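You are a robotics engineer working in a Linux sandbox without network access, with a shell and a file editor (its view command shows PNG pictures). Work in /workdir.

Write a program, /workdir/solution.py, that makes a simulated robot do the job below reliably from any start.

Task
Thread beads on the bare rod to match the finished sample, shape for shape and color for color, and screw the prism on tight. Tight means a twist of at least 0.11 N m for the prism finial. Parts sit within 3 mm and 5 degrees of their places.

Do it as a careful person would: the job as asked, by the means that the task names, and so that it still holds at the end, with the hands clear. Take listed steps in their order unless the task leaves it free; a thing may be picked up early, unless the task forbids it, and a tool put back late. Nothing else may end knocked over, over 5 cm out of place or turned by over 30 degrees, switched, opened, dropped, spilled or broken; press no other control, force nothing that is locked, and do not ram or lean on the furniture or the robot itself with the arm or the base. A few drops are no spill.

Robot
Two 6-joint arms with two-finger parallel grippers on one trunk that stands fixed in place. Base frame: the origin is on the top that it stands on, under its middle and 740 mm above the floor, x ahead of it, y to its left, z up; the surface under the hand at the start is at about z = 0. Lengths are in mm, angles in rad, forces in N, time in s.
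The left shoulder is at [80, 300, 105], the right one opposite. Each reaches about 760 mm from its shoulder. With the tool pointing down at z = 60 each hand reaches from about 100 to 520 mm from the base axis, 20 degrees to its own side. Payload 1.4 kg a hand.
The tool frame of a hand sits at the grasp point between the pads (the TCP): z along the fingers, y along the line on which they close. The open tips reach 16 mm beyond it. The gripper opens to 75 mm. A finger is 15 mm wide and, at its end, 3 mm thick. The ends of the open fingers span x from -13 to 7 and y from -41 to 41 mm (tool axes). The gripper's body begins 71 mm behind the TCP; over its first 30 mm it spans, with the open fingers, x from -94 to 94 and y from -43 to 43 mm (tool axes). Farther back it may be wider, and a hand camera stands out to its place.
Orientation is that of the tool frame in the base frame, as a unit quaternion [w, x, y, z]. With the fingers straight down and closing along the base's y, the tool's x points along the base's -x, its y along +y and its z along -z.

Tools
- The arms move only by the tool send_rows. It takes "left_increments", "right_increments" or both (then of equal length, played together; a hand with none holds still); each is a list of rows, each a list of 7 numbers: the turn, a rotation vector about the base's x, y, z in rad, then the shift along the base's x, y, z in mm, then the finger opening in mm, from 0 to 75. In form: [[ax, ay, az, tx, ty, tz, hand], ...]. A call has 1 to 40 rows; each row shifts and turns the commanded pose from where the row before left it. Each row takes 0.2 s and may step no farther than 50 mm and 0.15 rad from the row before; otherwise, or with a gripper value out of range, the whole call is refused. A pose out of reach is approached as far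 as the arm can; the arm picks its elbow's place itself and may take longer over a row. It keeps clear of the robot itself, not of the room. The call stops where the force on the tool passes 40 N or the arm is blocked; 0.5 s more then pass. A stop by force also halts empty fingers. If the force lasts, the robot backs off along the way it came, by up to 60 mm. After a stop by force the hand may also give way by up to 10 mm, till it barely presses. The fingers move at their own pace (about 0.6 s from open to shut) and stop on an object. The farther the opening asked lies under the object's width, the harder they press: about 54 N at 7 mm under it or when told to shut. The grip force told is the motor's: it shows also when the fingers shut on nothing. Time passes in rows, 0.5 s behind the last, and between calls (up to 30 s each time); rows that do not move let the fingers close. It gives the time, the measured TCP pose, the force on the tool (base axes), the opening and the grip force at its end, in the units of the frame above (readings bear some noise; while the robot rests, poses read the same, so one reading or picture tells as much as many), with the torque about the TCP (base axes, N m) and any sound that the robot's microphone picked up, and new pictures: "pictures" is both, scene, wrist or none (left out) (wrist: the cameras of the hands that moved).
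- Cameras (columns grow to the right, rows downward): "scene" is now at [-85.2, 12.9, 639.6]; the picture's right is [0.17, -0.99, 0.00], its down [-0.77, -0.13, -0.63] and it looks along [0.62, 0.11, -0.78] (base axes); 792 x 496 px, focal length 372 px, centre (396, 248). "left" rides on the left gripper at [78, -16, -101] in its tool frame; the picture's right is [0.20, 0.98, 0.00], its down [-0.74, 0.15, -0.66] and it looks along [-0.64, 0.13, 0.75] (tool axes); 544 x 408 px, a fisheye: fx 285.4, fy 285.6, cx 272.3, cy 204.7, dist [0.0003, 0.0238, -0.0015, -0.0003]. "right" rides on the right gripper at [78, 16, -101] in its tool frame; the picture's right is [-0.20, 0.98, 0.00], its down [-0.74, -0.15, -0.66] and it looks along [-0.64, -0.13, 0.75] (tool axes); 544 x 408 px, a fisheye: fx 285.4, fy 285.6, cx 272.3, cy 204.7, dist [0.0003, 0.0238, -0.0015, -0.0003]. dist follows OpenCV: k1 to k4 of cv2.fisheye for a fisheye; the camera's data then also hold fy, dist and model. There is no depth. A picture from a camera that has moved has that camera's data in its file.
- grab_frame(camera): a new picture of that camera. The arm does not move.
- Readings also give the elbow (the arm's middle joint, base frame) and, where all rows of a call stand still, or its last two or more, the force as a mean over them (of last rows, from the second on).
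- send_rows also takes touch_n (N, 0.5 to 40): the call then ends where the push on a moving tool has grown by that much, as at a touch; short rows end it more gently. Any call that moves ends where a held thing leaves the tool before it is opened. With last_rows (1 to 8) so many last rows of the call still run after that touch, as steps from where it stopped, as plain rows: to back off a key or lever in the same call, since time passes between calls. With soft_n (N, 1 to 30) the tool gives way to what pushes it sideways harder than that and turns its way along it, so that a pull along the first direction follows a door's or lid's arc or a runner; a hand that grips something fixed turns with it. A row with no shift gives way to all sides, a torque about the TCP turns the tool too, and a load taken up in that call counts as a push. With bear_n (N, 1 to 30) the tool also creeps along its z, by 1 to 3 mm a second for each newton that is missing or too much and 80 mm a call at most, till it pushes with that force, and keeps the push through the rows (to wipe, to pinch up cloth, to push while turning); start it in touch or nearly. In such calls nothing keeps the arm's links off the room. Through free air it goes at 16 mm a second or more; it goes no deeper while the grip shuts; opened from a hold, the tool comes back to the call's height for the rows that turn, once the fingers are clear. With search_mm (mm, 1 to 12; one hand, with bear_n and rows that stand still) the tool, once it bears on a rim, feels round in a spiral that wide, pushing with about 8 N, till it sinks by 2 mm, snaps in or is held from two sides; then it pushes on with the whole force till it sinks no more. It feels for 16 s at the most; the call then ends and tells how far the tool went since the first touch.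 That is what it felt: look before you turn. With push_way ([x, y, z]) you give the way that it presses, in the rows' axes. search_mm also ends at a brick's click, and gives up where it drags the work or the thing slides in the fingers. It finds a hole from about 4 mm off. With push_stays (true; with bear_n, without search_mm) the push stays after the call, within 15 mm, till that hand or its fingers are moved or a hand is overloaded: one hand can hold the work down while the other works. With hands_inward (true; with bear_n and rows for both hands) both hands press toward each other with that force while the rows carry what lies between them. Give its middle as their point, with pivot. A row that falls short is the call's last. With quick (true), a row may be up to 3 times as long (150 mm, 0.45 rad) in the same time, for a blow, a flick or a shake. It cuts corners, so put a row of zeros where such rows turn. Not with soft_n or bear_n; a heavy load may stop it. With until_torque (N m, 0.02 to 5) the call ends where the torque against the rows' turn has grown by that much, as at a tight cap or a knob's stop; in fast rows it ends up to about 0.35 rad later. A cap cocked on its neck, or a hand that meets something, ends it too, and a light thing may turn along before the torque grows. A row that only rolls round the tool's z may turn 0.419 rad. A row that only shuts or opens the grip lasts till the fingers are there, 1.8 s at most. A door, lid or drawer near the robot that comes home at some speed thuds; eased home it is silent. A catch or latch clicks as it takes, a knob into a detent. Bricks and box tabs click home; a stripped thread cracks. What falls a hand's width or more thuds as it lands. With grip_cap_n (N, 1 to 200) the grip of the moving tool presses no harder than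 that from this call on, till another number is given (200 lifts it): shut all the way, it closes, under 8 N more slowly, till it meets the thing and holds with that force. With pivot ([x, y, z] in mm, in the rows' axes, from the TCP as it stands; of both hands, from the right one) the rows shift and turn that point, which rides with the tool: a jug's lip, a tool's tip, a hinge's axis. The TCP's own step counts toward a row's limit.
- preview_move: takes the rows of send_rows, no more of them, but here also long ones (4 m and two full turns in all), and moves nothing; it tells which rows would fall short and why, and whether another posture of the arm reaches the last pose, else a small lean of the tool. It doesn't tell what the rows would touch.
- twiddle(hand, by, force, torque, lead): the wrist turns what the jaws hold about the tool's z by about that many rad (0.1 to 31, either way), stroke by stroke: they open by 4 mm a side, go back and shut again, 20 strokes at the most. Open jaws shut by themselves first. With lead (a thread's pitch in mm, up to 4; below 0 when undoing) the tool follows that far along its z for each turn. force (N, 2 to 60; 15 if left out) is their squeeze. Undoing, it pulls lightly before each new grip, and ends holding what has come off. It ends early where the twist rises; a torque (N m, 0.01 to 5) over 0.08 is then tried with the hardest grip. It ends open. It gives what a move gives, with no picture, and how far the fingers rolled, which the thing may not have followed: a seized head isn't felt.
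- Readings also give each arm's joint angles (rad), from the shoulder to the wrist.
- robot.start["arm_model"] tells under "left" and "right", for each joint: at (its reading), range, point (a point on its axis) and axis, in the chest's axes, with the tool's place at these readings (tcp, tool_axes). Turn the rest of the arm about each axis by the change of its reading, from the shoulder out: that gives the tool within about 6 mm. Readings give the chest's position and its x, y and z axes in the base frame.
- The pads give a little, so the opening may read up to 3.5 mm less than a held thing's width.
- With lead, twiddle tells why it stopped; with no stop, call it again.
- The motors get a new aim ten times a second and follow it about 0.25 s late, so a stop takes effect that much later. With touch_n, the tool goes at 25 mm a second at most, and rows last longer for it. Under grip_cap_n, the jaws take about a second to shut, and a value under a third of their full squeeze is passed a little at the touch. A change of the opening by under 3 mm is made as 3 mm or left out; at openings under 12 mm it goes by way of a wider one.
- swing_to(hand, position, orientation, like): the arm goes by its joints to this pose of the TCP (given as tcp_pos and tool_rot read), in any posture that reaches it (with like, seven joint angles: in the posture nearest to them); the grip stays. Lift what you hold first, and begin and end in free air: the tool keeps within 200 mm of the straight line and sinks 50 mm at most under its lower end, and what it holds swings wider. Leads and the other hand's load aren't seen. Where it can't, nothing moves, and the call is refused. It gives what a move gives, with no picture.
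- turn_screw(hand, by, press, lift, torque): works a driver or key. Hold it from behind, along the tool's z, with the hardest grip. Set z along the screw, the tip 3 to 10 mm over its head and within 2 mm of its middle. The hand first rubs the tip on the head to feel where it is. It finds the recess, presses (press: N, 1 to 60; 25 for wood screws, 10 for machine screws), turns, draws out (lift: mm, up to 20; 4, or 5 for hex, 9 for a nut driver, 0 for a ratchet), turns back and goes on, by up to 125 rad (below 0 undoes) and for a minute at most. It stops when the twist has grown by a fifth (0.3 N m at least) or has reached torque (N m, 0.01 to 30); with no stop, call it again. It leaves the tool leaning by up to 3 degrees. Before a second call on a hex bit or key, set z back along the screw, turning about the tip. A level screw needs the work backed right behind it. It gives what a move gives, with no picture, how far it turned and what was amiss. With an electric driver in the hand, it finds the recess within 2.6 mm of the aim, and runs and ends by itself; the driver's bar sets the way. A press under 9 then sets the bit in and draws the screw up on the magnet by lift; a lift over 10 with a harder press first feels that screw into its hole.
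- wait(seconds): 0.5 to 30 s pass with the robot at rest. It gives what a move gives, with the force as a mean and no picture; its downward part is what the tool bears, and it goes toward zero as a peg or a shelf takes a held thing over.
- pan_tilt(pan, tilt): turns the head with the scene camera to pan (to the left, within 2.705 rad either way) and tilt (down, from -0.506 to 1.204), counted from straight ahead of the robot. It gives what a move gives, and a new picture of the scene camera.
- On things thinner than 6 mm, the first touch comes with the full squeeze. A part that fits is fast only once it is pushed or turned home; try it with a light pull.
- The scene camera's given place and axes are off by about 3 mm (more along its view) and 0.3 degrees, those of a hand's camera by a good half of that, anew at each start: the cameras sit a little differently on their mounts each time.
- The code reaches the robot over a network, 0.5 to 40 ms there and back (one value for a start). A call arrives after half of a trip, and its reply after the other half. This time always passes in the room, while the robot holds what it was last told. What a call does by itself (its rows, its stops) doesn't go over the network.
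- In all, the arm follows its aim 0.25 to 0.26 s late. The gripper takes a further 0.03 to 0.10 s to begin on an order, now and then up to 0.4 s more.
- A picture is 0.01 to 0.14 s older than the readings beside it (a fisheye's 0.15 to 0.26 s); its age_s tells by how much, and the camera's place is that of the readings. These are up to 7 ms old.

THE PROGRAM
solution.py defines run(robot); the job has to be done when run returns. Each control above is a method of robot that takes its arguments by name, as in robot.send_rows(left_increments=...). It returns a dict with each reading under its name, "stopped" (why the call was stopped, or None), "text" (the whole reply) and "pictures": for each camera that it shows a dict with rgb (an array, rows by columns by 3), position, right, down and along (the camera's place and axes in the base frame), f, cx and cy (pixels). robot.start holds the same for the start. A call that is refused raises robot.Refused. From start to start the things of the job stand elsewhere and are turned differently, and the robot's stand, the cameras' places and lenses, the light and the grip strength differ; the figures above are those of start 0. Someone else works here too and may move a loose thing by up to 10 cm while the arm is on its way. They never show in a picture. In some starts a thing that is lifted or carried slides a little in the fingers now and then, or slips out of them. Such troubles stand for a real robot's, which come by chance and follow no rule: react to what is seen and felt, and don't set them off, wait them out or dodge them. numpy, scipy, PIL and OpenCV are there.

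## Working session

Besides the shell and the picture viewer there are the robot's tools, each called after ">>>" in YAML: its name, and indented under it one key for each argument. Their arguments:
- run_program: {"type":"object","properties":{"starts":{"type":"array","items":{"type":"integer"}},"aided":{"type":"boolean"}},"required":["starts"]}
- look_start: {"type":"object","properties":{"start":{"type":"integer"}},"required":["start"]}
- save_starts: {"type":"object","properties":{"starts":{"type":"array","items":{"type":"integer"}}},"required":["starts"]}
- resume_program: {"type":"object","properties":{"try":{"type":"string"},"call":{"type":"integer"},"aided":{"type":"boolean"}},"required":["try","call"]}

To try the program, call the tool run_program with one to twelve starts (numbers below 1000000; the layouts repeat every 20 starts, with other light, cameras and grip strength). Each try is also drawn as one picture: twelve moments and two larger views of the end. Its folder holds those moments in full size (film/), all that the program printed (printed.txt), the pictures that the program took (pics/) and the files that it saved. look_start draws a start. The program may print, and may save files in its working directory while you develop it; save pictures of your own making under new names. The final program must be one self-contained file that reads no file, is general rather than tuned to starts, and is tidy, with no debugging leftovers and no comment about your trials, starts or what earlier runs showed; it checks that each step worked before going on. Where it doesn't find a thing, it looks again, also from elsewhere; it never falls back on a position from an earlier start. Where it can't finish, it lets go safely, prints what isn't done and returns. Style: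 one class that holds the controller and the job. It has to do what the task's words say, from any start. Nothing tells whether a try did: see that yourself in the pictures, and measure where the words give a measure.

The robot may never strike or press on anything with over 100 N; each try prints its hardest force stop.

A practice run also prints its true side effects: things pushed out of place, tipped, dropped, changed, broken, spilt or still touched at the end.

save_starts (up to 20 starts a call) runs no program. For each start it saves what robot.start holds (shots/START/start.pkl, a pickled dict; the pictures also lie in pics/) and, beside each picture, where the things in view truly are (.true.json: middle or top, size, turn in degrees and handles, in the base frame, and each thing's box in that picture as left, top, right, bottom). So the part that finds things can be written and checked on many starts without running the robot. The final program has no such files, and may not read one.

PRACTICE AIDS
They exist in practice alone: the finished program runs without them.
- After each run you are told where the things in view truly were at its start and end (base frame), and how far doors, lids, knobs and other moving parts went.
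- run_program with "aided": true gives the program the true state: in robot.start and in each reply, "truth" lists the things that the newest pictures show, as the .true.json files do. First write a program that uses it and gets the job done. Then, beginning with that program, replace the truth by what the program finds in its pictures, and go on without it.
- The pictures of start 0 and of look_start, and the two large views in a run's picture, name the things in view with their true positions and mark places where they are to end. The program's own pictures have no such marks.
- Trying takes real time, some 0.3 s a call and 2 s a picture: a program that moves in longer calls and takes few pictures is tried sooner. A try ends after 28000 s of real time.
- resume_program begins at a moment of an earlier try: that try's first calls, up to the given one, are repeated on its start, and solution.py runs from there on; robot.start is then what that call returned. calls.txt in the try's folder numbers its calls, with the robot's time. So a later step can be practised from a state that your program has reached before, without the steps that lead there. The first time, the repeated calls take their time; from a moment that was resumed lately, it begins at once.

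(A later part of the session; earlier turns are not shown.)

```bash
cd /workdir && cat src/a_geometry.py src/b_outline.py
```

```text
"""Threads beads on a bare rod to match a finished sample and screws the prism finial on tight.

Lengths are in mm, angles in rad. A thing's own z runs along its hole.
"""
from functools import lru_cache
from types import SimpleNamespace

import cv2
import numpy as np
from scipy.optimize import linear_sum_assignment
from scipy.spatial.transform import Rotation

# ---------------------------------------------------------------- geometry

UP = np.array([0.0, 0.0, 1.0])
LEVEL = np.array([1.0, 1.0, 0.0])
DEG = np.pi / 180


def norm(v):
    return np.linalg.norm(v, axis=-1)


def unit(v):
    return v / (norm(v)[..., None] + 1e-12)


def wrap(angle, period=2 * np.pi):
    return (angle + period / 2) % period - period / 2


def bearing(v):
    return np.arctan2(v[..., 1], v[..., 0])


def apply(R, v):
    return (R @ np.asarray(v, float)[..., None])[..., 0]


def inverse(R):
    return np.swapaxes(R, -1, -2)


def turn(vector):
    vector = np.array(vector, float)
    return Rotation.from_rotvec(vector.reshape(-1, 3)).as_matrix().reshape(*vector.shape, 3)


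def turn_vector(R):
    return Rotation.from_matrix(np.array(R).reshape(-1, 3, 3)).as_rotvec().reshape(R.shape[:-1])


def difference(pose, start):
    """The turn and the shift that lead from one pose (p, R) to another."""
    return np.r_[turn_vector(pose[1] @ start[1].T), pose[0] - start[0]]


def yawed(angle):
    return turn(np.multiply.outer(angle, UP))


def pitched(angle):
    return turn(np.multiply.outer(angle, [0, 1, 0]))


def attitude(heading, lean):
    """Tool axes with level jaws: lean 0 points down, a positive lean points out along the heading."""
    return yawed(heading) @ pitched(np.pi - lean)


def combinations(*values):
    return [grid.ravel() for grid in np.meshgrid(*values, indexing="ij")]


def interpolate(at, along, values):
    return np.stack([np.interp(at, along, column) for column in values.T], -1)


# ---------------------------------------------------------------- the arms

AXES = np.eye(3)[[2, 1, 1, 1, 0, 2]]
LINKS = np.array([[20, 0, 105], [0, 0, 264], [-60, 0, 245], [0, 0, 74], [0, 0, 0], [44, 0, 166.3]])
READINGS = [0, 1, 3, 4, 5, 6]
UPRIGHT_READING = np.array([0, 0, 0, 0, np.pi / 2, 0])
BACKLASH = 0.00225
STIFFNESS = np.array([80e3, 80e3, 80e3, 10e3, 10e3, 10e3])

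# What parts an arm's true pose from its readings: joint offsets (6), shift (3) and tilt (2) of its base,
# shift (3) and turn (3) of its camera on the mount, and sag under its own weight (7).
ERROR_MEAN = np.r_[np.zeros(17), 0.0005, 0.002, 0.005, 0.01, 0.003, 0.002, 0.001]
ERROR_SPREAD = np.r_[0.015, 0.02, 0.025, 0.05, 0.04, 0.09, 10, 5, 5, 0.008, 0.018, 2, 2, 2, 0.003, 0.003, 0.003,
                     0.0004, 0.0015, 0.002, 0.005, 0.002, 0.001, 0.002]
HEAD_ERROR_SPREAD = np.array([3, 3, 5, 0.005, 0.005, 0.005])


def picture_pose(picture):
    u, _, v = np.linalg.svd(np.array([picture["right"], picture["down"], picture["along"]], float).T)
    return np.array(picture["position"], float), u @ v


def tool_reading(reply, side):
    w, x, y, z = reply[side + "_tool_rot"]
    return np.array(reply[side + "_tcp_pos"], float), Rotation.from_quat([x, y, z, w]).as_matrix()


def make_arm(start, side):
    model = start["arm_model"][side]
    mirror = np.sign(model["axis"][0][2])
    signs = np.array([mirror, 1, 1, 1, mirror, mirror])
    limits = np.sort(signs * (np.array(model["range"])[READINGS].T - UPRIGHT_READING), axis=0)
    p, R = tool_reading(start, side)
    eye, axes = picture_pose(start["pictures"][side])
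    return SimpleNamespace(
        side=side, signs=signs, base=LEVEL * np.add(model["point"][0], start["chest position"]),
        low=np.maximum(limits[0] + 0.04, [-1.9, -1.0, 0.45, -2, -1.35, -3]),
        high=np.minimum(limits[1] - 0.04, [1.9, 2, 2.7, 2, 1.35, 3]),
        eye=R.T @ (eye - p), eye_axes=R.T @ axes, errors=ERROR_MEAN.copy(),
        parked=np.array([0.35 * np.sign(p[1]), -0.62, 1.65, 0.6, 0, 0]),
        q=np.zeros(6), play=0.0, aim=(p, R), command=(p, R), lead=np.zeros(6), opening=75.0, width=75.0, load=None, failed=[])


def chain(arm, q):
    """The points of the joints and the TCP, the joints' axes and the tool's axes, as the robot reads them."""
    turns = turn(q[..., None] * AXES)
    R, points, axes = np.eye(3), [arm.base + 0 * q[..., :3]], []
    for i in range(6):
        R = R @ turns[..., i, :, :]
        axes.append(R @ AXES[i])
        points.append(points[-1] + R @ LINKS[i])
    return np.stack(points, -2), np.stack(axes, -2), R


def sag(arm, q):
    points, axes, R = chain(arm, q)
    middles = np.concatenate([(points[..., 1:4, :] + points[..., 2:5, :]) / 2,
                              points[..., 6:, :] + (R @ [-44, 0, -113])[..., None, :]], -2)
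    weights = np.array([13.7, 9.8, 4.5, 9.8]) * (np.arange(6)[:, None] <= [1, 2, 3, 5])
    torque = np.cross(weights @ middles - weights.sum(1)[:, None] * points[..., :6, :], axes)[..., 2] / 1000
    torque[..., 5] = np.cross(R[..., 0], axes[..., 5, :])[..., 2]
    e = arm.errors
    return torque * np.r_[0, e[17:21], e[23]] + np.tanh(torque / 0.1) * np.r_[0, 0, 0, e[21:23], 0]


def true_chain(arm, q, play=0.0):
    e = arm.errors
    points, _, R = chain(arm, q + e[:6] + sag(arm, q) + np.multiply.outer(play, np.eye(6)[0]))
    tilt = turn([e[9], e[10], 0])
    return (points - arm.base) @ tilt.T + arm.base + e[6:9], tilt @ R


def true_pose(arm, q, play=0.0):
    points, R = true_chain(arm, q, play)
    return points[..., 6, :], R


def eye_pose(arm, q, play=0.0):
    p, R = true_pose(arm, q, play)
    return p + R @ (arm.eye + arm.errors[11:14]), R @ turn(arm.errors[14:17]) @ arm.eye_axes


def ideal_joints(arm, p, R):
    wrist = p - R @ LINKS[5] - arm.base
    swing = bearing(wrist)
    M = yawed(-swing) @ R
    pitch = np.arctan2(-M[..., 2, 2], M[..., 0, 2]) + np.pi / 2
    out = norm(wrist[..., :2]) - LINKS[0, 0] - LINKS[3, 2] * np.sin(pitch)
    up = wrist[..., 2] - LINKS[0, 2] - LINKS[3, 2] * np.cos(pitch)
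    upper, fore = norm(LINKS[1:3])
    bend = np.arccos(np.clip((out ** 2 + up ** 2 - upper ** 2 - fore ** 2) / (2 * upper * fore), -1, 1))
    shoulder = np.arctan2(out, up) - np.arctan2(fore * np.sin(bend), upper + fore * np.cos(bend))
    elbow = bend - np.arctan2(LINKS[2, 0], LINKS[2, 2])
    return np.stack([swing, shoulder, elbow, pitch - shoulder - elbow, -np.arcsin(np.clip(M[..., 1, 2], -1, 1)),
                     np.arctan2(M[..., 1, 0], M[..., 1, 1])], -1)


def solve(arm, p, R):
    """The readings at which the tool truly has this pose."""
    ideal = ideal_joints(arm, p, R)
    q = ideal - arm.errors[:6]
    for _ in range(4):
        q = q + wrap(ideal - ideal_joints(arm, *true_pose(arm, q)))
    return q


def slack(arm, q):
    """How far the joints are from a limit, or the wrist from the first joint's axis; below 0 is out of reach."""
    pitch = np.cumsum(q[..., 1:4], -1)
    wrist = np.sin(pitch) @ LINKS[1:4, 2] + np.cos(pitch) @ LINKS[1:4, 0]
    return np.minimum(np.minimum(q - arm.low, arm.high - q).min(-1), (wrist - 70) / 200)


def pressing(arm, q, force):
    """The command at which the soft joints, held at q, press on something with this force."""
    points, axes, _ = chain(arm, q)
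    return q + np.cross(axes, points[6] - points[:6]) @ force / STIFFNESS


def read_joints(arm, reply):
    """The joint readings, sharpened by the finer reading of the TCP."""
    q = arm.signs * (np.array(reply[arm.side + "_joint angles"])[READINGS] - UPRIGHT_READING)
    points, axes, _ = chain(arm, q)
    J = np.cross(axes, points[6] - points[:6])
    return q + J @ np.linalg.solve(J.T @ J + 250 ** 2 * np.eye(3), tool_reading(reply, arm.side)[0] - points[6])


# ---------------------------------------------------------------- the things and their outlines in pictures

def lathe(profile, sides=32):
    radius, z = np.array(profile, float).T
    return apply(yawed(np.arange(sides) * 2 * np.pi / sides)[:, None], np.c_[radius, 0 * z, z]).reshape(-1, 3)


def bead_shape(half, sides=32, tilts=(90,)):
    """A bead from half its profile; besides upright, it can rest with its hole at these tilts in degrees."""
    return SimpleNamespace(vertices=lathe(half + [(r, -z) for r, z in half], sides), sides=sides, tilts=np.r_[0, tilts] * DEG,
                           height=2 * half[-1][1], width=2 * half[0][0] * np.cos(np.pi / sides))


SHAPES = {
    "flat": bead_shape([(17.6, 4.6), (16.5, 5.9), (13.4, 7)]),
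    "round": bead_shape([(np.sqrt(15.55 ** 2 - z * z), z) for z in (0, 3, 5.8, 8.4, 10.7, 12.6, 14)], 32, range(33, 91)),
    "faceted": bead_shape([(16.15, 4.5), (8.7, 13)], 8, (51, 90)),
    "cube": bead_shape([(15.3, 9.7), (10, 11)], 4),
    "barrel": bead_shape([(12.15, 0), (11.8, 4.5), (10.85, 9), (9.4, 13)]),
}
HUES = {"amber": 27, "brass": 43, "green": 140, "blue": 221, "violet": 265, "pink": 342}
FOOT_HALF, FOOT_TOP, SEAT, ROD_TOP, SAMPLE_TOP, PRISM_HALF, PRISM_RADIUS = 55, 31, 36, 263.5, 316, 30, 17
BEDDING = 0.2
FOOT_FACE = lathe([(FOOT_HALF * np.sqrt(2), 0)], 4) @ yawed(np.pi / 4)
NUT = lathe([(10.5, -30), (10.5, -26.5), (8.6, -15)])
NUT_MIDDLE = -22
LIT_RIM = lathe([(17.1, 5.2)])
GLASS = lathe([(8, -15), (16, -6), (16, 9), (0.5, 30)], 16)
FINGER_FACES = np.array([[0, -1, 0, 0], [0, 1, 0.25, 8.5], [1, 0, 0, 8.5], [0, 0, 1, 17], [0, 0, -1, 100],
                         [-0.66, 0, 0.75, 15], [-1, 0, 0, 75]])
OPPONENT = np.array([[1, 1, 1], [2, -1, -1], [0, np.sqrt(3), -np.sqrt(3)]], np.float32).T / 3


def make_view(picture):
    """A picture as lightness and two colour channels, rid of its colour cast, with its camera."""
    rgb = cv2.GaussianBlur(np.asarray(picture["rgb"], np.float32), (0, 0), 0.7)
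    pixels = rgb[::4, ::4].reshape(-1, 3)
    grey = pixels[(np.ptp(pixels, axis=1) < 0.25 * pixels.max(1)) & (pixels.min(1) > 35) & (pixels.max(1) < 240)]
    cast = np.median(grey / grey.mean(1, keepdims=True), axis=0) if len(grey) else 1
    p, R = picture_pose(picture)
    angles = np.linspace(0, np.pi, 1000)
    radii = angles * np.polyval([*picture["dist"][::-1], 1], np.minimum(angles, 1.4) ** 2) if "dist" in picture else None
    return SimpleNamespace(image=(rgb / cast) @ OPPONENT, p=p, R=R, angles=angles, radii=radii, jaws=[],
                           f=np.array([picture["f"], picture.get("fy", picture["f"])]),
                           centre=np.array([picture["cx"], picture["cy"]]))


def project(view, points):
    local = ((points - view.p)[..., None, :] @ view.R)[..., 0, :]
    if view.radii is None:
        return local[..., :2] / np.maximum(local[..., 2:], 1) * view.f + view.centre
    radius = np.interp(np.arctan2(norm(local[..., :2]), local[..., 2]), view.angles, view.radii)
    return unit(local[..., :2]) * radius[..., None] * view.f + view.centre


def ray(view, pixel):
    flat = (pixel - view.centre) / view.f
    angle = np.arctan(norm(flat)) if view.radii is None else np.interp(norm(flat), view.radii, view.angles)
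    return view.R @ np.r_[unit(flat) * np.sin(angle), np.cos(angle)]


def in_frame(view, points, border=8):
    pixels = project(view, points)
    return ((pixels > border) & (pixels < np.array(view.image.shape[1::-1]) - border)).all(-1)


def sample(view, pixels):
    grid = np.float32(pixels).reshape(-1, pixels.shape[-2], 2)
    return cv2.remap(view.image, grid, None, cv2.INTER_LINEAR, borderMode=cv2.BORDER_REPLICATE).reshape(
        *pixels.shape[:-1], 3)


def outline(view, vertices, count=64):
    """Points on the edge that a convex body shows to the camera, their pixels and the outward normals there."""
    pixels = project(view, vertices)
    ring = cv2.convexHull(np.float32(pixels), returnPoints=False)[:, 0]
    ring = np.r_[ring, ring[0]]
    along = np.r_[0, np.cumsum(norm(np.diff(pixels[ring], axis=0)))]
    points = interpolate((np.arange(count) + [[0.5], [0.51]]) * along[-1] / count, along, vertices[ring])
    here, ahead = project(view, points)
    return points[0], here, unit(ahead - here) @ [[0, -1], [1, 0]]


def behind_fingers(view, points):
    covered = np.zeros(len(points), bool)
    for p, R in view.jaws:
        near, far = (((x - p) @ R) @ FINGER_FACES[:, :3].T - FINGER_FACES[:, 3] for x in (points, view.p))
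        crossing = near / (near - far + 1e-9)
        covered |= (np.where(near > 0, np.where(far > 0, 1, crossing), 0).max(1)
                    < np.where(far > 0, np.where(near > 0, 0, crossing), 1).min(1))
    return covered


def contrast(view, colour, pixels, normals):
    """How much these pixels look like the edge of a thing of this colour."""
    step = sample(view, pixels - normals) - sample(view, pixels + normals)
    if colour in HUES:
        return step @ np.float32([0, np.cos(HUES[colour] * DEG), np.sin(HUES[colour] * DEG)])
    return {"white": step[..., 0], "black": -step[..., 0]}.get(colour, norm(step))


def best_shift(view, traces, reach):
    steps = np.arange(-np.ceil(reach), np.ceil(reach) + 1)
    shifts = np.stack(combinations(steps, steps), -1)
    strength = sum(np.log1p(np.maximum(contrast(view, colour, pixels + shifts[:, None], normals), 0) / 3).sum(1)
                   for colour, _, pixels, normals in traces)
    return shifts[np.argmax(strength * (1 - 0.05 * (norm(shifts) / (reach + 1)) ** 2))]


def find_edges(view, colour, pixels, normals):
    """For each pixel: how far along its normal the nearest edge lies, and how much to trust that."""
    offsets = np.arange(-3, 3.1, 0.5)
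    profile = contrast(view, colour, pixels[:, None] + offsets[:, None] * normals[:, None], normals[:, None])
    peak = np.clip(np.argmax(profile * np.exp(-offsets ** 2 / 18), axis=1), 2, len(offsets) - 3)
    before, top, after = (profile[np.arange(len(peak)), peak + k] for k in (-2, 0, 2))
    between = np.clip((after - before) / np.maximum(2 * (2 * top - before - after), 1e-3), -1, 1)
    return offsets[peak] + between, np.clip((top - 1.5) / max(3, 0.4 * np.median(top)), 0, 1)


def fit(views, parts, p, R, spread, reach=0.0, span=np.inf):
    """Moves a body of convex (vertices, colour) parts till its outline lies on the edges in the views.

    spread is the doubt in its shift and turn, reach how far off it is sought, and span how far from its middle
    the outline counts. The result's match runs from 0 to 1; its score tells like shapes apart.
    """
    change, spread = np.zeros(7), np.r_[spread, 0.4] + 1e-4
    for stage in range(0 if reach else 1, 6):
        at, axes, rows = p + change[:3], turn(change[3:6]) @ R, []
        for view in views:
            traces = []
            for vertices, colour in parts:
                trace = outline(view, at + vertices @ axes.T)
                kept = ~behind_fingers(view, trace[0]) & (np.abs((trace[0] - at) @ axes[:, 2]) < span)
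                traces.append((colour, *(x[kept | (kept.sum() < 8)] for x in trace)))
            shift = None if stage else best_shift(view, traces, min(40, reach * view.f[0] / norm(at - view.p)))
            for colour, points, pixels, normals in traces:
                if stage:
                    miss, trust = find_edges(view, colour, pixels + change[6] * normals, normals)
                else:
                    miss, trust = normals @ shift, np.ones(len(normals))
                slope = ((project(view, points + 0.1 * np.eye(3)[:, None]) - pixels) * normals).sum(-1).T / 0.1
                rows.append(np.c_[slope, np.cross(points - at, slope), np.ones(len(miss)), miss, trust])
        rows = np.vstack(rows)
        J, miss, trust = rows[:, :7], rows[:, 7], rows[:, 8]
        weight = 2 * trust / (1 + (miss / (np.inf, 2, 1, 0.6, 0.6, 0.6)[stage]) ** 2)
        step = np.linalg.solve(J.T * weight @ J + np.diag(spread ** -2), J.T @ (weight * miss) - change / spread ** 2)
        change, miss = change + step, miss - J @ step
    return SimpleNamespace(p=p + change[:3], R=turn(change[3:6]) @ R,
                           match=np.mean(trust * np.exp(-miss ** 2)) * np.exp(-(change[6] / 1.5) ** 4),
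                           score=np.mean(trust / (1 + (miss / 0.4) ** 2)) - 0.1 * change[6] ** 2)
```

```bash
cd /workdir && cat src/c_paths.py src/d_finding.py
```

```text
# ---------------------------------------------------------------- keeping clear of things

FINGER_BALLS = np.array([[2, 1.5, 10, 5.5], [1, 2.5, 0, 7], [-10, 2.5, -2, 7], [-2, 5, -18, 11], [-23, 5, -18, 11],
                         [-8, 9, -46, 18], [-48, 9, -46, 22]])
HAND_BALLS = np.array([[-19, 22, -86, 30], [-19, -22, -86, 30], [-67, 22, -86, 30], [-67, -22, -86, 30],
                       [-44, 0, -125, 36], [10, 0, -125, 18], [50, 0, -118, 18], [86, 0, -110, 20]])
LINK_BALLS = np.array([[0.3, 48], [1, 55], [1.25, 45], [1.5, 45], [1.75, 50], [2, 68], [2.25, 62], [2.5, 52],
                       [2.75, 45], [3, 48], [4, 66]])
JOINT_LEVERS = np.array([400, 450, 350, 220, 170, 130])
MARGIN = 22


def block(p, top, radius=0.0, yaw=0.0, half=(0.0, 0.0)):
    """An obstacle: an upright box with rounded sides that stands on the table."""
    return [p[0], p[1], yaw, *half, radius, top]


def in_batches(function, values, size):
    return np.concatenate([function(batch) for batch in np.array_split(values, 1 + len(values) // size)])


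def block_gaps(points, blocks):
    x, y, yaw, half_x, half_y, radius, top = np.float32(blocks).reshape(-1, 7).T
    points = np.float32(points)
    dx, dy, over = points[..., :1] - x, points[..., 1:2] - y, points[..., 2:3] - top
    side = np.sqrt(np.maximum(np.abs(dx * np.cos(yaw) + dy * np.sin(yaw)) - half_x, 0) ** 2
                   + np.maximum(np.abs(dy * np.cos(yaw) - dx * np.sin(yaw)) - half_y, 0) ** 2) - radius
    return np.sqrt((np.maximum(side, 0) ** 2 + np.maximum(over, 0) ** 2).min(-1, initial=1e6))


def ball_gaps(balls, others):
    square = (balls[..., :3] ** 2).sum(-1)[..., None] + (others[..., :3] ** 2).sum(-1)[..., None, :]
    square = np.maximum(square - 2 * balls[..., :3] @ inverse(others[..., :3]), 0)
    return (np.sqrt(square) - others[..., None, :, 3]).min(-1, initial=1e3) - balls[..., 3]


def arm_balls(arm, q, width):
    """Balls (x, y, z, radius) that cover the arm: links, hand, camera, fingers, and last what it holds."""
    points, R = true_chain(arm, q)
    finger = FINGER_BALLS + [0, width / 2, 0, 0]
    hand = HAND_BALLS + np.outer(HAND_BALLS[:, 0] > 30, [0, arm.eye[1], 0, 0])
    load = [] if arm.load is None else [[*arm.load.p, arm.load.size]]
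    tool = np.vstack([hand, finger, finger * [1, -1, 1, 1], *load])
    links = np.maximum(1 - np.abs(LINK_BALLS[:, :1] - np.arange(7)), 0) @ points
    centres = np.concatenate([links, points[..., 6:, :] + tool[:, :3] @ inverse(R)], -2)
    return np.concatenate([centres, 0 * centres[..., :1] + np.r_[LINK_BALLS[:, 1], tool[:, 3]][:, None]], -1)


def clearance(arm, q, room, width=None, tips_down=False):
    """The least gap between the arm and the table, the room's blocks, the other arm and itself."""
    if q.size > 6 * 300:
        return in_batches(lambda some: clearance(arm, some, room, width, tips_down), q.reshape(-1, 6), 200).reshape(q.shape[:-1])
    balls = arm_balls(arm, q, arm.width if width is None else width)
    moving, hand = balls[..., 2:, :], balls[..., len(LINK_BALLS):, :]
    above = balls[..., 2:len(LINK_BALLS) + len(HAND_BALLS) if tips_down else None, :]
    return np.min([(block_gaps(moving, room.blocks) - moving[..., 3]).min(-1), (above[..., 2] - above[..., 3]).min(-1),
                   ball_gaps(moving, room.balls).min(-1) - 8, ball_gaps(hand, balls[..., :6, :]).min(-1)], axis=0)


def joint_line(start, goal, step=12):
    return np.linspace(start, goal, 2 + int(norm((goal - start) * JOINT_LEVERS) / step))


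def find_path(arm, goal, room, random):
    """Postures from the present one to the goal with free, straight lines between them; None if none are found."""
    ends = np.array([arm.q, goal])
    end_gaps, least_slack = clearance(arm, ends, room), min(0, *slack(arm, ends)) - 0.05
    if end_gaps[1] < -3 or slack(arm, goal) < -0.03:
        return None

    def advance(a, b):
        q = joint_line(a, b)
        needed = np.minimum(MARGIN, (end_gaps - 3 + 0.12 * norm((q[:, None] - ends) * JOINT_LEVERS)).min(1))
        free = (clearance(arm, q, room) >= needed) & (slack(arm, q) > least_slack)
        return b if free.all() else q[max(0, np.argmin(free) - 2)]

    def grow(tree, target):
        branch = tree[np.argmin(norm(([branch[-1] for branch in tree] - target) * JOINT_LEVERS))]
        tree.append(branch + [advance(branch[-1], target)])
        return tree[-1][-1]

    trees = [[[arm.q]], [[goal]]]
    for attempt in range(800):
        target = ends.T @ random.dirichlet([0.5, 0.5]) + min(1, attempt / 20) * random.normal([0, -0.3, -0.2, -0.3, 0, 0], 0.5)
        reached = grow(trees[attempt % 2], target if attempt else goal)
        if grow(trees[1 - attempt % 2], reached) is reached:
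            break
    else:
        return None
    corners = trees[0][-1] + trees[1][-1][::-1]
    path, rest = [arm.q], [q for a, b in zip(corners, corners[1:]) for q in joint_line(a, b, 100)[1:]]
    while rest:
        far = next((i for i in range(len(rest))[::-1] if advance(path[-1], rest[i]) is rest[i]), 0)
        path, rest = path + [rest[far]], rest[far + 1:]
    return path


def hidden(eyes, points, room, short=25):
    """Whether something in the room stands between eye and point, the last stretch before the point aside."""
    way = eyes - points
    if way.size > 3 * 150:
        pairs = np.stack(np.broadcast_arrays(eyes, points), 1)
        return in_batches(lambda some: hidden(some[:, 0], some[:, 1], room, short), pairs, 100)
    steps = np.linspace(short, np.maximum(norm(way) - 35, short), 70, axis=-1)
    line = points[..., None, :] + steps[..., None] * unit(way)[..., None, :]
    line = np.concatenate([line, 0 * line[..., :1]], -1)
    return ((block_gaps(line, room.blocks) < 2) | (ball_gaps(line, room.balls) < 0)).any(-1)


# ---------------------------------------------------------------- finding things

WORK_LOW, WORK_HIGH = np.array([-60, -600]), np.array([700, 600])
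CLUTTER_TOP = 85
HOLE_POSES = (yawed(np.arange(0, 360, 3) * DEG) @ pitched(np.arange(0, 91, 3) * DEG)[:, None]).reshape(-1, 3, 3)


def table_grid(step, z):
    x, y = np.meshgrid(*(np.arange(a, b, step) for a, b in zip(WORK_LOW, WORK_HIGH)), indexing="ij")
    return np.stack([x, y, 0 * x + z], -1).astype(float)


CELLS = table_grid(5, 0)


def mat_lightness(view):
    grid = table_grid(10, 0)
    seen = in_frame(view, grid)
    return np.median(sample(view, project(view, grid))[seen][:, 0]) if seen.any() else 100.0


def peaks(values, threshold, apart, count):
    values = np.float32(values)
    rows, columns = np.nonzero((values > threshold) & (values >= cv2.dilate(values, np.ones((apart, apart)))))
    return [(rows[i], columns[i]) for i in np.argsort(-values[rows, columns])[:count]]


def colour_masks(values):
    strength = norm(values[..., 1:])
    saturation = (strength > 7) * strength / (values[..., 0] + 1)
    off = np.abs(wrap(bearing(values[..., 1:])[..., None] - DEG * np.float32(list(HUES.values()))))
    return {colour: (saturation > (0.12 if colour == "pink" else 0.18)) & (off.argmin(-1) == i) & (off[..., i] < 25 * DEG)
            for i, colour in enumerate(HUES)}


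def colour_blobs(view, known=()):
    """Colour, line of sight and angular width of each compact patch of a bead's or the nut's colour."""
    masks = colour_masks(view.image)
    brass = masks.pop("brass")
    masks["amber"] |= brass
    for colour, mask in masks.items():
        mask = np.uint8(mask)
        for thing in known:
            if thing.colour == colour and view.key in thing.fits:
                edge = outline(view, thing.p + SHAPES[thing.shape].vertices @ thing.R.T)[1]
                cv2.fillConvexPoly(mask, np.int32(np.round(edge)), 0)
        count, labels, stats, centres = cv2.connectedComponentsWithStats(
            cv2.morphologyEx(mask, cv2.MORPH_OPEN, np.ones((5, 5))))
        for i in range(1, count):
            width, height, area = stats[i, 2:]
            if area > 0.3 * max(width, height) ** 2:
                nut = colour == "amber" and brass[labels == i].mean() > 0.6
                yield "brass" if nut else colour, ray(view, centres[i]), 2 * np.sqrt(area / np.pi) / view.f[0]


def landing(view, way, z):
    return view.p + way * (z - view.p[2]) / min(way[2], -1e-3)


def disc_spots(view):
    """Places on the table that are lighter or darker all round than their surroundings, as flat beads are."""
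    grid = table_grid(2, 9)
    values = sample(view, project(view, grid))
    light, plain = np.log(5 + values[..., 0]), cv2.blur(np.float32(sum(colour_masks(values).values())), (9, 9)) < 0.4
    core, inner, outer = (np.array([np.roll(light, np.round(way * r / 2).astype(int), (0, 1))
                                    for way in yawed(np.arange(16) * np.pi / 8)[:, :2, 0]]) for r in (6, 14, 28))
    for colour, full in (("white", 0.3), ("black", -0.15)):
        score = np.clip(np.r_[core - outer, inner - outer] / full, -1, 1).mean(0) * (plain & in_frame(view, grid))
        for cell in peaks(cv2.blur(score, (5, 5)), 0.5, 21, 6):
            yield colour, grid[cell]


def hole_depths(view, p, length):
    """For each way that the hole of a bead at p may run: how much darker than its rim the hole's mouth shows."""
    axes = HOLE_POSES[:, :, 2]
    facing = axes @ unit(view.p - p)
    mouths = p + np.sign(facing)[:, None] * axes * length / 2
    rings = mouths[:, None] + lathe([(1.5, 0), (5, 0)], 10) @ inverse(HOLE_POSES)
    light = np.log(5 + sample(view, project(view, rings))[..., 0])
    return np.minimum(np.percentile(light[:, 1::2], 15, axis=1) - light[:, ::2].mean(1), 1) * (np.abs(facing) > 0.35)


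def shapes_of(colour):
    return list(SHAPES) if colour in HUES else ["flat"]


def rest_poses(shape, axis):
    """The poses in which a bead can rest with its hole near this axis."""
    model, tilt = SHAPES[shape], np.arctan2(norm(axis[:2]), abs(axis[2]))
    tilt = model.tilts[np.argmin(np.abs(model.tilts - tilt))]
    if tilt == 0:
        return yawed(np.arange(0, 2 * np.pi / model.sides, 0.27))
    return (yawed(bearing(axis)) @ pitched(tilt) @ yawed(np.pi / model.sides))[None]


def fit_loose_bead(view, colour, base, shape, axes, reach):
    """The best fit of a bead that rests on a point with its hole along one of these axes."""
    fits = []
    for R in np.vstack([rest_poses(shape, axis) for axis in axes]):
        vertices, upright = SHAPES[shape].vertices, R[2, 2] > 0.99
        part = (vertices, colour) if colour != "white" else (LIT_RIM, colour) if upright else (vertices, None)
        doubt = 0.3 if upright else 0.02 if shape == "round" else 0.12
        fits.append(fit([view], [part], base + (vertices @ R[2]).max() * UP, R, [3, 3, 3, 0, 0, doubt], reach))
    return max(fits, key=lambda found: found.score)


def convincing(view, colour, shape, found):
    """Whether a fit is close enough for a new thing, given the depth of colour and the darkness inside it."""
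    if shape == "prism":
        return found.match > 0.45
    edge = outline(view, found.p + SHAPES[shape].vertices @ found.R.T)[1]
    rings = sample(view, edge.mean(0) + np.multiply.outer([0.35, 0.55, 0.75, 1.6], edge - edge.mean(0)))
    inside = rings[:3] / (1 + np.median(rings[3, :, 0]))
    depth = np.percentile(norm(inside[..., 1:]), 75)
    if colour == "black":
        return depth < 0.2 and found.match > 0.15 + np.median(inside[..., 0])
    if colour == "white":
        return depth < 0.2 and found.match > 0.77
    return colour != "amber" or depth > 0.26


def fit_threaded_bead(view, colour, base, shape, reach=3):
    """The best fit of a bead that sits on a rod, judged by its flanks alone."""
    model = SHAPES[shape]
    return max((fit([view], [(model.vertices, colour)], base + model.height / 2 * UP, R, [3, 3, 3, 0, 0, 0.3], reach,
                    model.height / 2 - 0.3) for R in rest_poses(shape, UP)), key=lambda found: found.score)


def fit_prism(view, nut, reach):
    """The best fit of a lying prism whose nut is near a place."""
    return max((fit([view], [(NUT, "brass"), (GLASS, None)], nut - NUT_MIDDLE * axes[:, 2], axes, [3, 3, 3, 0, 0, 0.2], reach)
                for axes in yawed(np.arange(0, 360, 15) * DEG) @ pitched(np.pi / 2)), key=lambda found: found.match)


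def fit_nut(view, p):
    """The fit of an upright prism whose middle is near p, by its nut."""
    return fit([view], [(NUT, "brass")], p, np.eye(3), [4, 4, 3, 0, 0, 0], 7)


def rod_part(length):
    return lathe([(2.5, -length), (2.5, -1.2), (1.4, 0)], 16), "brass"


def find_feet(view):
    """The marble feet in a picture, each with whether it carries a bare rod or beads."""
    grid = table_grid(4, FOOT_TOP)
    marble = np.float32((sample(view, project(view, grid))[..., 0] > 1.25 * mat_lightness(view)) & in_frame(view, grid))
    cover = 1.7 * cv2.blur(marble, (23, 23)) - 1.4 * cv2.blur(marble, (45, 45))
    feet = []
    for cell in peaks(cv2.blur(cover, (5, 5)), 0.3, 21, 10):
        foot = max((fit([view], [(FOOT_FACE, "white")], grid[cell], yawed(yaw), [20, 20, 0, 0, 0, 0.3], 22)
                    for yaw in np.arange(0, 90, 10) * DEG), key=lambda found: found.match)
        column = np.linspace(foot.p, foot.p * LEVEL + ROD_TOP * UP, 100)
        foot.bare = fit([view], [rod_part(220)], column[-1], foot.R, [3, 3, 0, 0.02, 0.02, 0], 6).match > 0.4
        foot.beaded = sum(mask.mean() > 0.04 for mask in colour_masks(sample(view, project(view, column))).values()) > 2
        if foot.match > 0.5:
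            feet.append(foot)
    return sorted(feet, key=lambda foot: -foot.match)


def find_wall(view):
    """How far ahead the table meets the wall."""
    x, y = np.meshgrid(np.arange(500, 900, 2.0), np.arange(-600, 600, 4.0), indexing="ij")
    light = np.log(5 + sample(view, project(view, np.stack([x, y, 0 * x], -1)))[..., 0])
    steps = np.abs(np.median(light[6:] - light[:-6], axis=1))
    return x[np.argmax(np.minimum(steps, 0.13)) + 5, 0]


def mark_clutter(view, room, occupied):
    """Marks the table's cells on which something unknown shows; those behind the arms stay as they were."""
    values = sample(view, project(view, CELLS))
    light = values[..., 0] / (1.0 + cv2.medianBlur(np.uint8(np.minimum(values[..., 0], 255)), 45))
    odd = (light < 0.6) | (light > 1.3) | (norm(values[..., 1:]) > 4 + 0.05 * values[..., 0])
    odd &= (cv2.blur(np.float32(odd), (3, 3)) > 0.4) & (CELLS[..., 0] > 72)
    known = SimpleNamespace(blocks=np.add(room.blocks, [0, 0, 0, 0, 0, 14, 10]), balls=room.balls[:0])
    arms = SimpleNamespace(blocks=[], balls=room.balls + np.outer(room.balls[:, 2] / 20, [0, 0, 0, 1]))
    odd[odd] = ~hidden(view.p, CELLS[odd], known, 0)
    changed = (odd != occupied) & in_frame(view, CELLS)
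    occupied[changed] ^= ~hidden(view.p, CELLS[changed], arms, 0)


def clutter_blocks(occupied):
    cells = CELLS[occupied][:, :2]
    tiles, blocks = cells // 60 @ [1, 100], []
    for tile in np.unique(tiles):
        if (tiles == tile).sum() > 3:
            centre, size, angle = cv2.minAreaRect(np.float32(cells[tiles == tile]))
            blocks.append(block(centre, CLUTTER_TOP, 4, angle * DEG, np.array(size) / 2))
    return blocks


def colour_at(views, p):
    """The colour of the bead that sits at p on a rod, seen from the side."""
    votes, lights = dict.fromkeys(HUES, 0.0), []
    for view in views:
        front = p + 11 * unit((view.p - p) * LEVEL) @ yawed(np.linspace(-0.7, 0.7, 9))
        values = sample(view, project(view, front + np.multiply.outer([[-1], [0], [1]], UP)))
        lights.append(np.median(values[..., 0]) / np.median(view.image[:int(view.centre[1]), :, 0]))
        for colour, mask in colour_masks(values).items():
            votes[colour] += mask.mean() / len(views)
    colour = max(votes, key=votes.get)
    return colour if votes[colour] > 0.35 else "white" if np.mean(lights) > 0.65 else "black"


def centre_on_column(view, p):
    """Shifts a side view so that the coloured beads of a column at p fall on its axis."""
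    across, offsets = unit(np.cross(UP, view.p - p)), np.arange(-35, 35.1, 0.5)
    points = p * LEVEL + np.outer(offsets, across) + np.arange(SEAT, ROD_TOP)[:, None, None] * UP
    masks = colour_masks(sample(view, project(view, points[in_frame(view, points).all(1)])))
    rows = np.vstack([mask for colour, mask in masks.items() if colour != "brass"])
    rows = rows[(rows.sum(1) > 36) & (rows.sum(1) < 72)]
    if len(rows):
        view.p = view.p - np.median(rows @ offsets / rows.sum(1)) * across


def read_stack(views, p):
    """The beads on a finished rod from the bottom up, with how well each shape fits; none if they don't add up."""
    def facing(z):
        point = p * LEVEL + z * UP
        clear = [view for view in views if in_frame(view, point, 20) and not behind_fingers(view, point[None])[0]]
        return sorted(clear or views, key=lambda view: abs(unit(view.p - point)[2]))[:2]

    @lru_cache(maxsize=None)
    def best_from(z):
        if z > top - 10:
            return -2 * abs(z - top), []
        colour = colour_at(facing(z + 7.5), p * LEVEL + (z + 7.5) * UP)
        scores = {shape: np.mean([fit_threaded_bead(view, cue, p * LEVEL + z * UP, shape).score
                                  for view in facing(z + 12) for cue in (colour, None)]) for shape in shapes_of(colour)}
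        options = []
        for shape, score in scores.items():
            if score > max(scores.values()) - 0.08:
                merit, above = best_from(z + SHAPES[shape].height)
                options.append((merit + (score - 0.5) * SHAPES[shape].height,
                                [SimpleNamespace(colour=colour, scores={**scores, shape: max(scores.values())}, shape=shape)] + above))
        return max(options, key=lambda option: option[0])

    top = SAMPLE_TOP - 2 * PRISM_HALF
    for view in views:
        centre_on_column(view, p)
    for view in facing(top):
        nut = fit_nut(view, p * LEVEL + (top + PRISM_HALF) * UP)
        view.p = view.p + (nut.match > 0.25) * (top + PRISM_HALF - nut.p[2]) * UP
    beads = best_from(SEAT)[1]
    height = SEAT + sum(SHAPES[bead.shape].height for bead in beads)
    return beads if abs(height - top) < 5 and min(bead.scores[bead.shape] for bead in beads) > 0.2 else []
```

```bash
cd /workdir && cat src/e_calibration.py; sed -n 1,260p src/f_job.py
```

```text
# ---------------------------------------------------------------- calibration

def camera_pose(camera, state):
    """The true pose of a hand camera for its joint readings and play, or of the scene camera for its given pose."""
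    if camera.side == "scene":
        R = turn(state[..., 3:])
        return state[..., :3] + R @ camera.errors[:3], R @ turn(camera.errors[3:])
    return eye_pose(camera, state[..., :6], state[..., 6])


def align(view, things):
    """Turns a roughly known view so that the coloured beads in it fall on the known ones; tells whether they do."""
    pairs = [(way, unit(thing.p - view.p)) for colour, way, width in colour_blobs(view) for thing in things
             if thing.colour == colour and 15 < width * norm(thing.p - view.p) < 45
             and norm(way - unit(thing.p - view.p)) < 0.35]
    if len(pairs) < 3:
        return False
    seen, known = np.swapaxes(pairs, 0, 1)
    first, second = np.triu_indices(len(pairs), 1)

    def frames(ways):
        middle, across = unit(ways[first] + ways[second]), unit(ways[first] - ways[second])
        return np.stack([middle, across, np.cross(middle, across)], -1)

    turns = frames(known) @ inverse(frames(seen))
    agree = np.exp(-(norm(seen @ inverse(turns) - known) / 0.04) ** 2)
    best = np.argmax(agree.sum(1) + 5 * np.trace(turns, axis1=1, axis2=2))
    if agree[best].sum() < 2.4:
        return False
    view.R = Rotation.align_vectors(known, seen, agree[best])[0].as_matrix() @ view.R
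    return True


def calibrate(cameras, things, rounds=4):
    """Adjusts the errors of both arms and the scene camera, and the things' places, to all that was sighted."""
    things = [thing for thing in things if thing.sights]
    edges = np.cumsum([0] + [len(camera.errors) for camera in cameras])
    places = np.reshape([thing.p for thing in things], (-1, 3))
    mean = np.r_[ERROR_MEAN, ERROR_MEAN, np.zeros(6), places[:, :2].ravel()]
    spread = np.r_[ERROR_SPREAD, ERROR_SPREAD, HEAD_ERROR_SPREAD, np.full(2 * len(things), 30)]
    x = np.concatenate([camera.errors for camera in cameras] + [places[:, :2].ravel()])
    groups = [[(i, s.state, s.way, s.offset, s.doubt) for i, thing in enumerate(things) for s in thing.sights.values()
               if s.side == camera.side] for camera in cameras]
    groups = {k: [np.array(column) for column in zip(*group)] for k, group in enumerate(groups) if group}

    def misses(k, values):
        index, states, ways, offsets, doubts = groups[k]
        cameras[k].errors = values[edges[k]:edges[k + 1]]
        places[:, :2] = values[edges[-1]:].reshape(-1, 2)
        p, R = camera_pose(cameras[k], states)
        return (apply(inverse(R), unit(places[index] + offsets - p)) - ways) / doubts[:, None]

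    for left in range(rounds)[::-1]:
        normal, pull = np.eye(len(x)), (mean - x) / spread
        for k, (index, *_) in groups.items():
            miss, J = misses(k, x), np.zeros((len(index), 3, len(x)))
            for j in range(edges[k], edges[k + 1]):
                J[..., j] = (misses(k, x + 1e-4 * spread * (np.arange(len(x)) == j)) - miss) / 1e-4
            for axis in (0, 1):
                nudge = np.r_[np.zeros(edges[-1]), np.tile(np.eye(2)[axis], len(things))]
                J[np.arange(len(index)), :, edges[-1] + 2 * index + axis] = (misses(k, x + 1e-4 * spread * nudge) - miss) / 1e-4
            weight = np.repeat(1 / (1 + (norm(miss) / 2 ** max(1, left)) ** 2), 3)
            J = J.reshape(-1, len(x))
            normal += J.T * weight @ J
            pull -= J.T @ (weight * miss.ravel())
        x = x + spread * np.linalg.solve(normal, pull)
    for k in groups:
        misses(k, x)
    for thing, p in zip(things, places):
        thing.p = p


# ---------------------------------------------------------------- the job

HEAD_POLE = [block((0, 0), 25, 60), block((0, 0), 90, 46), block((-35, 0), 250, 35), block((-130, 0), 560, 45)]
UNSEEN_SIDES = [block((300, y + 200 * np.sign(y)), 280, 0, 0, (900, 200)) for y in (WORK_LOW[1], WORK_HIGH[1])]
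RAISED_POSTURE = np.array([0, -0.2, 1.4, 0.8, 0, 0])
PAD = np.array([0.0, 0.0, 7.0])
TIP_CORNERS = np.array([[7, 0, 16], [-2, 0, 16]])
MOST_LEAD = np.array([0.06, 0.06, 0.06, 9, 9, 12])
LIFT, HOVER, CLEAR = 60, 10, 28
BODY_ZONE = 200
HOLDING_FORCE = 20
SEATING_TWIST, TIGHT_TWIST, AIMED_TWIST = 0.07, 0.135, 0.18


def make_thing(kind, colour, p, R=np.eye(3)):
    return SimpleNamespace(kind=kind, colour=colour, shape=None, p=p, R=R, sights={}, fits={}, holes={}, scores={},
                           examined=[], faith=0)


def length_of(thing):
    return 2 * PRISM_HALF if thing.kind == "prism" else SHAPES[thing.shape].height


def extent(thing, way):
    vertices = np.vstack([NUT, GLASS]) if thing.kind == "prism" else SHAPES[thing.shape].vertices
    return np.ptp(way @ thing.R @ vertices.T, axis=-1)


def lying(thing):
    return abs(thing.R[2, 2]) < 0.95


def hole_of(bead):
    """The way that a bead's hole runs by all its sightings, and how sure that is."""
    evidence = sum(bead.holes.values(), 0.25 * (HOLE_POSES[:, 2, 2] > 0.99))
    return HOLE_POSES[np.argmax(evidence), :, 2], evidence.max()


def steepness(view, p):
    return unit(view.p - p)[2]


def name_of(thing):
    return "the prism" if thing.colour == "brass" else f"the {thing.shape} {thing.colour} bead"


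def make_load(thing, p, R):
    """A thing as it sits in a tool that takes it at this pose."""
    axes, by_nut = R.T @ thing.R, thing.kind == "prism" and (p + R @ PAD - thing.p) @ thing.R[:, 2] < NUT_MIDDLE / 2
    if thing.kind == "bead" and lying(thing) and axes[0, 2] > 0:
        axes = axes * [1, -1, -1]
    return SimpleNamespace(thing=thing, p=(thing.p - p) @ R, R=axes, rest_axes=axes, lean=np.arctan2(-R[2, 0], -R[2, 2]),
                           size=PRISM_HALF if thing.kind == "prism" else 17, width=22 if by_nut else extent(thing, R[:, 1]),
                           tries=0 if by_nut or abs(axes[1, 2]) > 0.1 else 2)


def raised(p, R, height):
    """The tool pose on the way up from this one, which runs between straight up and straight back."""
    return p + np.asarray(height)[..., None] * unit(UP - R[..., 2]), R


def pose_on_rod(load, heading, tip, gap):
    """The tool pose that holds the load upright, its lower end this far over the rod's tip; high up it draws back."""
    axis = load.R[:, 2]
    R = attitude(heading, np.arctan2(-axis[0], -axis[2]))
    R = turn(np.cross(R @ axis, UP)) @ R
    back = np.maximum(gap - HOVER, 0)[..., None] * 1.5 * yawed(heading)[..., 0]
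    return tip + np.multiply.outer(gap + length_of(load.thing) / 2, UP) - back - R @ load.p, R


def pose_on_prism(middle, heading, lean):
    R = attitude(heading, lean)
    return middle + 5 * UP - 4 * R[..., 2], R


class BeadThreader:
    def __init__(self, robot):
        self.robot = robot
        self.arms = [make_arm(robot.start, side) for side in ("left", "right")]
        self.head = SimpleNamespace(side="scene", errors=np.zeros(6))
        self.random = np.random.default_rng(0)
        self.reply = self.rod = self.sample = None
        self.loose, self.former, self.walls, self.clutter, self.pattern, self.stack = [], [], [], [], [], []
        self.occupied = (CELLS[..., 0] > 72) & (self.from_body(CELLS) > 150)
        self.troubles = RuntimeError, robot.Refused
        self.combed, self.twists = False, [0.0]
        self.read(robot.start)

    # ------------------------------------------------------------ moving

    def read(self, reply):
        self.reply = reply
        for arm in self.arms:
            q = read_joints(arm, reply)
            arm.play = np.clip(arm.play - (q[0] - arm.q[0]), -BACKLASH, BACKLASH)
            arm.q, arm.width = q, reply[arm.side + "_gripper_width"]
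            arm.p, arm.R = true_pose(arm, q, arm.play)

    def other(self, arm):
        return self.arms[arm is self.arms[0]]

    def send(self, arm, postures):
        """Sends a row for each posture and tells whether all of them ran."""
        points, _, axes = chain(arm, np.reshape(postures, (-1, 6)))
        rows = []
        for p, R in zip(points[:, 6], axes):
            before, arm.aim, arm.command = arm.command, (p, R), (p + arm.lead[3:], turn(arm.lead[:3]) @ R)
            step = difference(arm.command, before)
            parts = 1 + int(max(norm(step[:3]) / 0.149, norm(step[3:]) / 49))
            rows += [np.r_[step / parts, arm.opening].tolist()] * parts
        for first in range(0, len(rows), 40):
            self.read(self.robot.send_rows(**{arm.side + "_increments": rows[first:first + 40]}))
            cut_short = self.reply["stopped"] or "out of reach" in self.reply["text"]
            if cut_short:
                self.rebase(arm)
            if arm.load is not None and (arm.width < 0.4 * arm.load.width or "left the tool" in self.reply["text"]):
                lost, arm.load = arm.load.thing, None
                raise RuntimeError(f"{name_of(lost)} left the fingers")
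            if cut_short:
                return False
        return True

    def trim(self, arm, shift_gain, turn_gain=0.0):
        """Makes the next rows take up a share of what the soft joints trail their command by."""
        trail = difference(arm.aim, tool_reading(self.reply, arm.side))
        arm.lead = np.clip(arm.lead + np.r_[turn_gain * trail[:3], shift_gain * trail[3:]], -MOST_LEAD, MOST_LEAD)

    def rebase(self, arm):
        """Counts the rows from where the hand stands, as the robot does after a call that it has cut short."""
        arm.aim = arm.command = tool_reading(self.reply, arm.side)

    def follow(self, arm, postures, pace):
        """Runs through closely spaced postures at up to pace mm a row, easing in and out."""
        points, _, R = chain(arm, postures)
        turned = np.maximum(norm(turn_vector(R[1:] @ inverse(R[:-1]))), np.abs(np.diff(postures, axis=0)).max(1))
        along = np.r_[0, np.cumsum(np.maximum(norm(np.diff(points[:, 6], axis=0)), 300 * turned) + 1e-6)]
        count = int(np.ceil(along[-1] / pace)) + 3
        steps = np.minimum(np.minimum(np.arange(count) + 1, count - np.arange(count)), 4)
        return self.send(arm, interpolate(np.cumsum(steps) / steps.sum() * along[-1], along, postures))

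    def glide(self, arm, p, R, pace=20):
        share = np.linspace(0, 1, 12)[:, None]
        postures = solve(arm, arm.p + share * (p - arm.p), turn(share * turn_vector(R @ arm.R.T)) @ arm.R)
        return self.follow(arm, np.clip(postures, arm.low - 0.03, arm.high + 0.03), pace)

    def settle(self, arm, p, R, tolerance, tries=5):
        for _ in range(tries):
            if norm((p - arm.p) * [1, 1, 0.6]) < tolerance:
                break
            self.trim(arm, 0.8, 0.3)
            self.send(arm, solve(arm, p, R))
        return norm(p - arm.p)

    def travel(self, arm, goal):
        for _ in range(5):
            if (np.abs(difference(arm.command, tool_reading(self.reply, arm.side))) > 0.8 * MOST_LEAD).any():
                self.rebase(arm)
            if norm((goal - arm.q) * JOINT_LEVERS) < 25:
                return
            path = find_path(arm, goal, self.room(arm), self.random)
            if path is None:
                break
            arm.lead *= 0.5
            self.trim(arm, 0.3, 0.3)
            self.follow(arm, np.vstack([joint_line(a, b) for a, b in zip(path, path[1:])]), 40)
            if self.reply["stopped"]:
                break
        arm.failed.append(goal)
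        raise RuntimeError(f"the {arm.side} arm found no free way")

    def park(self, *arms):
        for arm in arms:
            self.travel(arm, arm.parked)

    def grip(self, arm, opening, force=200):
        arm.opening = float(opening)
        self.read(self.robot.send_rows(**{arm.side + "_increments": [[0] * 6 + [arm.opening]]}, grip_cap_n=force))

    # ------------------------------------------------------------ the room as it is known

    def stack_top(self):
        return SEAT + sum(length_of(piece) - BEDDING for piece in self.stack)

    def rod_tip(self):
        return self.rod.p * LEVEL + ROD_TOP * UP

    def from_body(self, p):
        """How far a place is from the nearest of the robot's three feet."""
        return np.min([norm((p - foot) * LEVEL) for foot in (0, *(arm.base for arm in self.arms))], axis=0)

    def room(self, mover=None, without=None, parked=False, foot_top=FOOT_TOP):
        blocks = HEAD_POLE + UNSEEN_SIDES + self.walls + self.clutter
        for thing in self.loose:
            if thing is not without:
                half = (PRISM_HALF - PRISM_RADIUS, 0) if thing.kind == "prism" else (0, 0)
                blocks.append(block(thing.p, thing.p[2] + extent(thing, UP) / 2, 17, bearing(thing.R[:, 2]), half))
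        for stand in filter(None, (self.rod, self.sample)):
            blocks.append(block(stand.p, foot_top, 0, bearing(stand.R[:, 0]), (FOOT_HALF, FOOT_HALF)))
            if stand is not without:
                top = SAMPLE_TOP if stand is self.sample else self.stack_top()
                blocks += [block(stand.p, top, 17), block(stand.p, ROD_TOP, 3)]
        balls = [arm_balls(arm, arm.parked if parked else arm.q, arm.width) for arm in self.arms if arm is not mover]
        return SimpleNamespace(blocks=blocks, balls=np.vstack(balls))

    def floor_at(self, p):
        on_foot = any(np.abs((p - stand.p) @ stand.R)[:2].max() < FOOT_HALF for stand in (self.rod, self.sample))
        return FOOT_TOP if on_foot else 0

    def retire(self, thing):
        """Keeps the sightings of a thing that leaves its place, for they still tell about the cameras."""
        if len(thing.sights) > 1:
            self.former.append(SimpleNamespace(p=thing.p, sights=thing.sights))
        thing.sights = {}

    def forget(self, thing):
        self.retire(thing)
        self.loose = [other for other in self.loose if other is not thing]

    # ------------------------------------------------------------ seeing

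    def look(self, *cameras):
        self.read(self.robot.wait(seconds=0.5))
        views = []
        for camera in cameras:
            view = make_view(self.robot.grab_frame(camera=camera.side)["pictures"][camera.side])
            scene = camera is self.head
            view.camera, view.key = camera, "scene" if scene else (camera.side, self.reply["t"])
            view.state = np.r_[view.p, turn_vector(view.R)] if scene else np.r_[camera.q, camera.play]
            self.place_view(view)
            views.append(view)
        return views

    def place_view(self, view):
        view.p, view.R = camera_pose(view.camera, view.state)
        view.jaws = [(arm.p + sign * (arm.width / 2 + 1) * arm.R[:, 1], arm.R * [1, sign, 1])
                     for arm in self.arms for sign in (1, -1)]

    def adjust(self, view):
        calibrate(self.arms + [self.head], [self.rod, self.sample] + self.loose + self.former)
        self.read(self.reply)
        self.place_view(view)

    def in_sight(self, view, p, thing=None):
        return (in_frame(view, p, 18 * view.f[0] / norm(p - view.p)) and not behind_fingers(view, p[None])[0]
                and not hidden(view.p, p, self.room(without=thing)))

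    def note(self, view, thing, seen, offset=0 * UP, blur=1.0):
        doubt = blur * np.hypot(0.35 / view.f[0], 0.4 / norm(seen - view.p))
        thing.sights[view.key, round(offset[2])] = SimpleNamespace(
            side=view.camera.side, state=view.state, way=unit(seen - view.p) @ view.R, offset=offset, doubt=doubt)

    def follow_up(self, view, thing, seen):
        """Takes a thing that shows clearly beside its known place as moved."""
        if norm(np.cross(unit(seen - view.p), thing.p - view.p)) > 4 or not thing.sights:
            self.retire(thing)
            thing.p = landing(view, seen - view.p, thing.p[2])
            thing.fits, thing.holes, thing.examined = {}, {}, []

    def fit_loose(self, view, thing, reach):
        """How each shape that the thing may have fits near its known place, and the best of these fits."""
```

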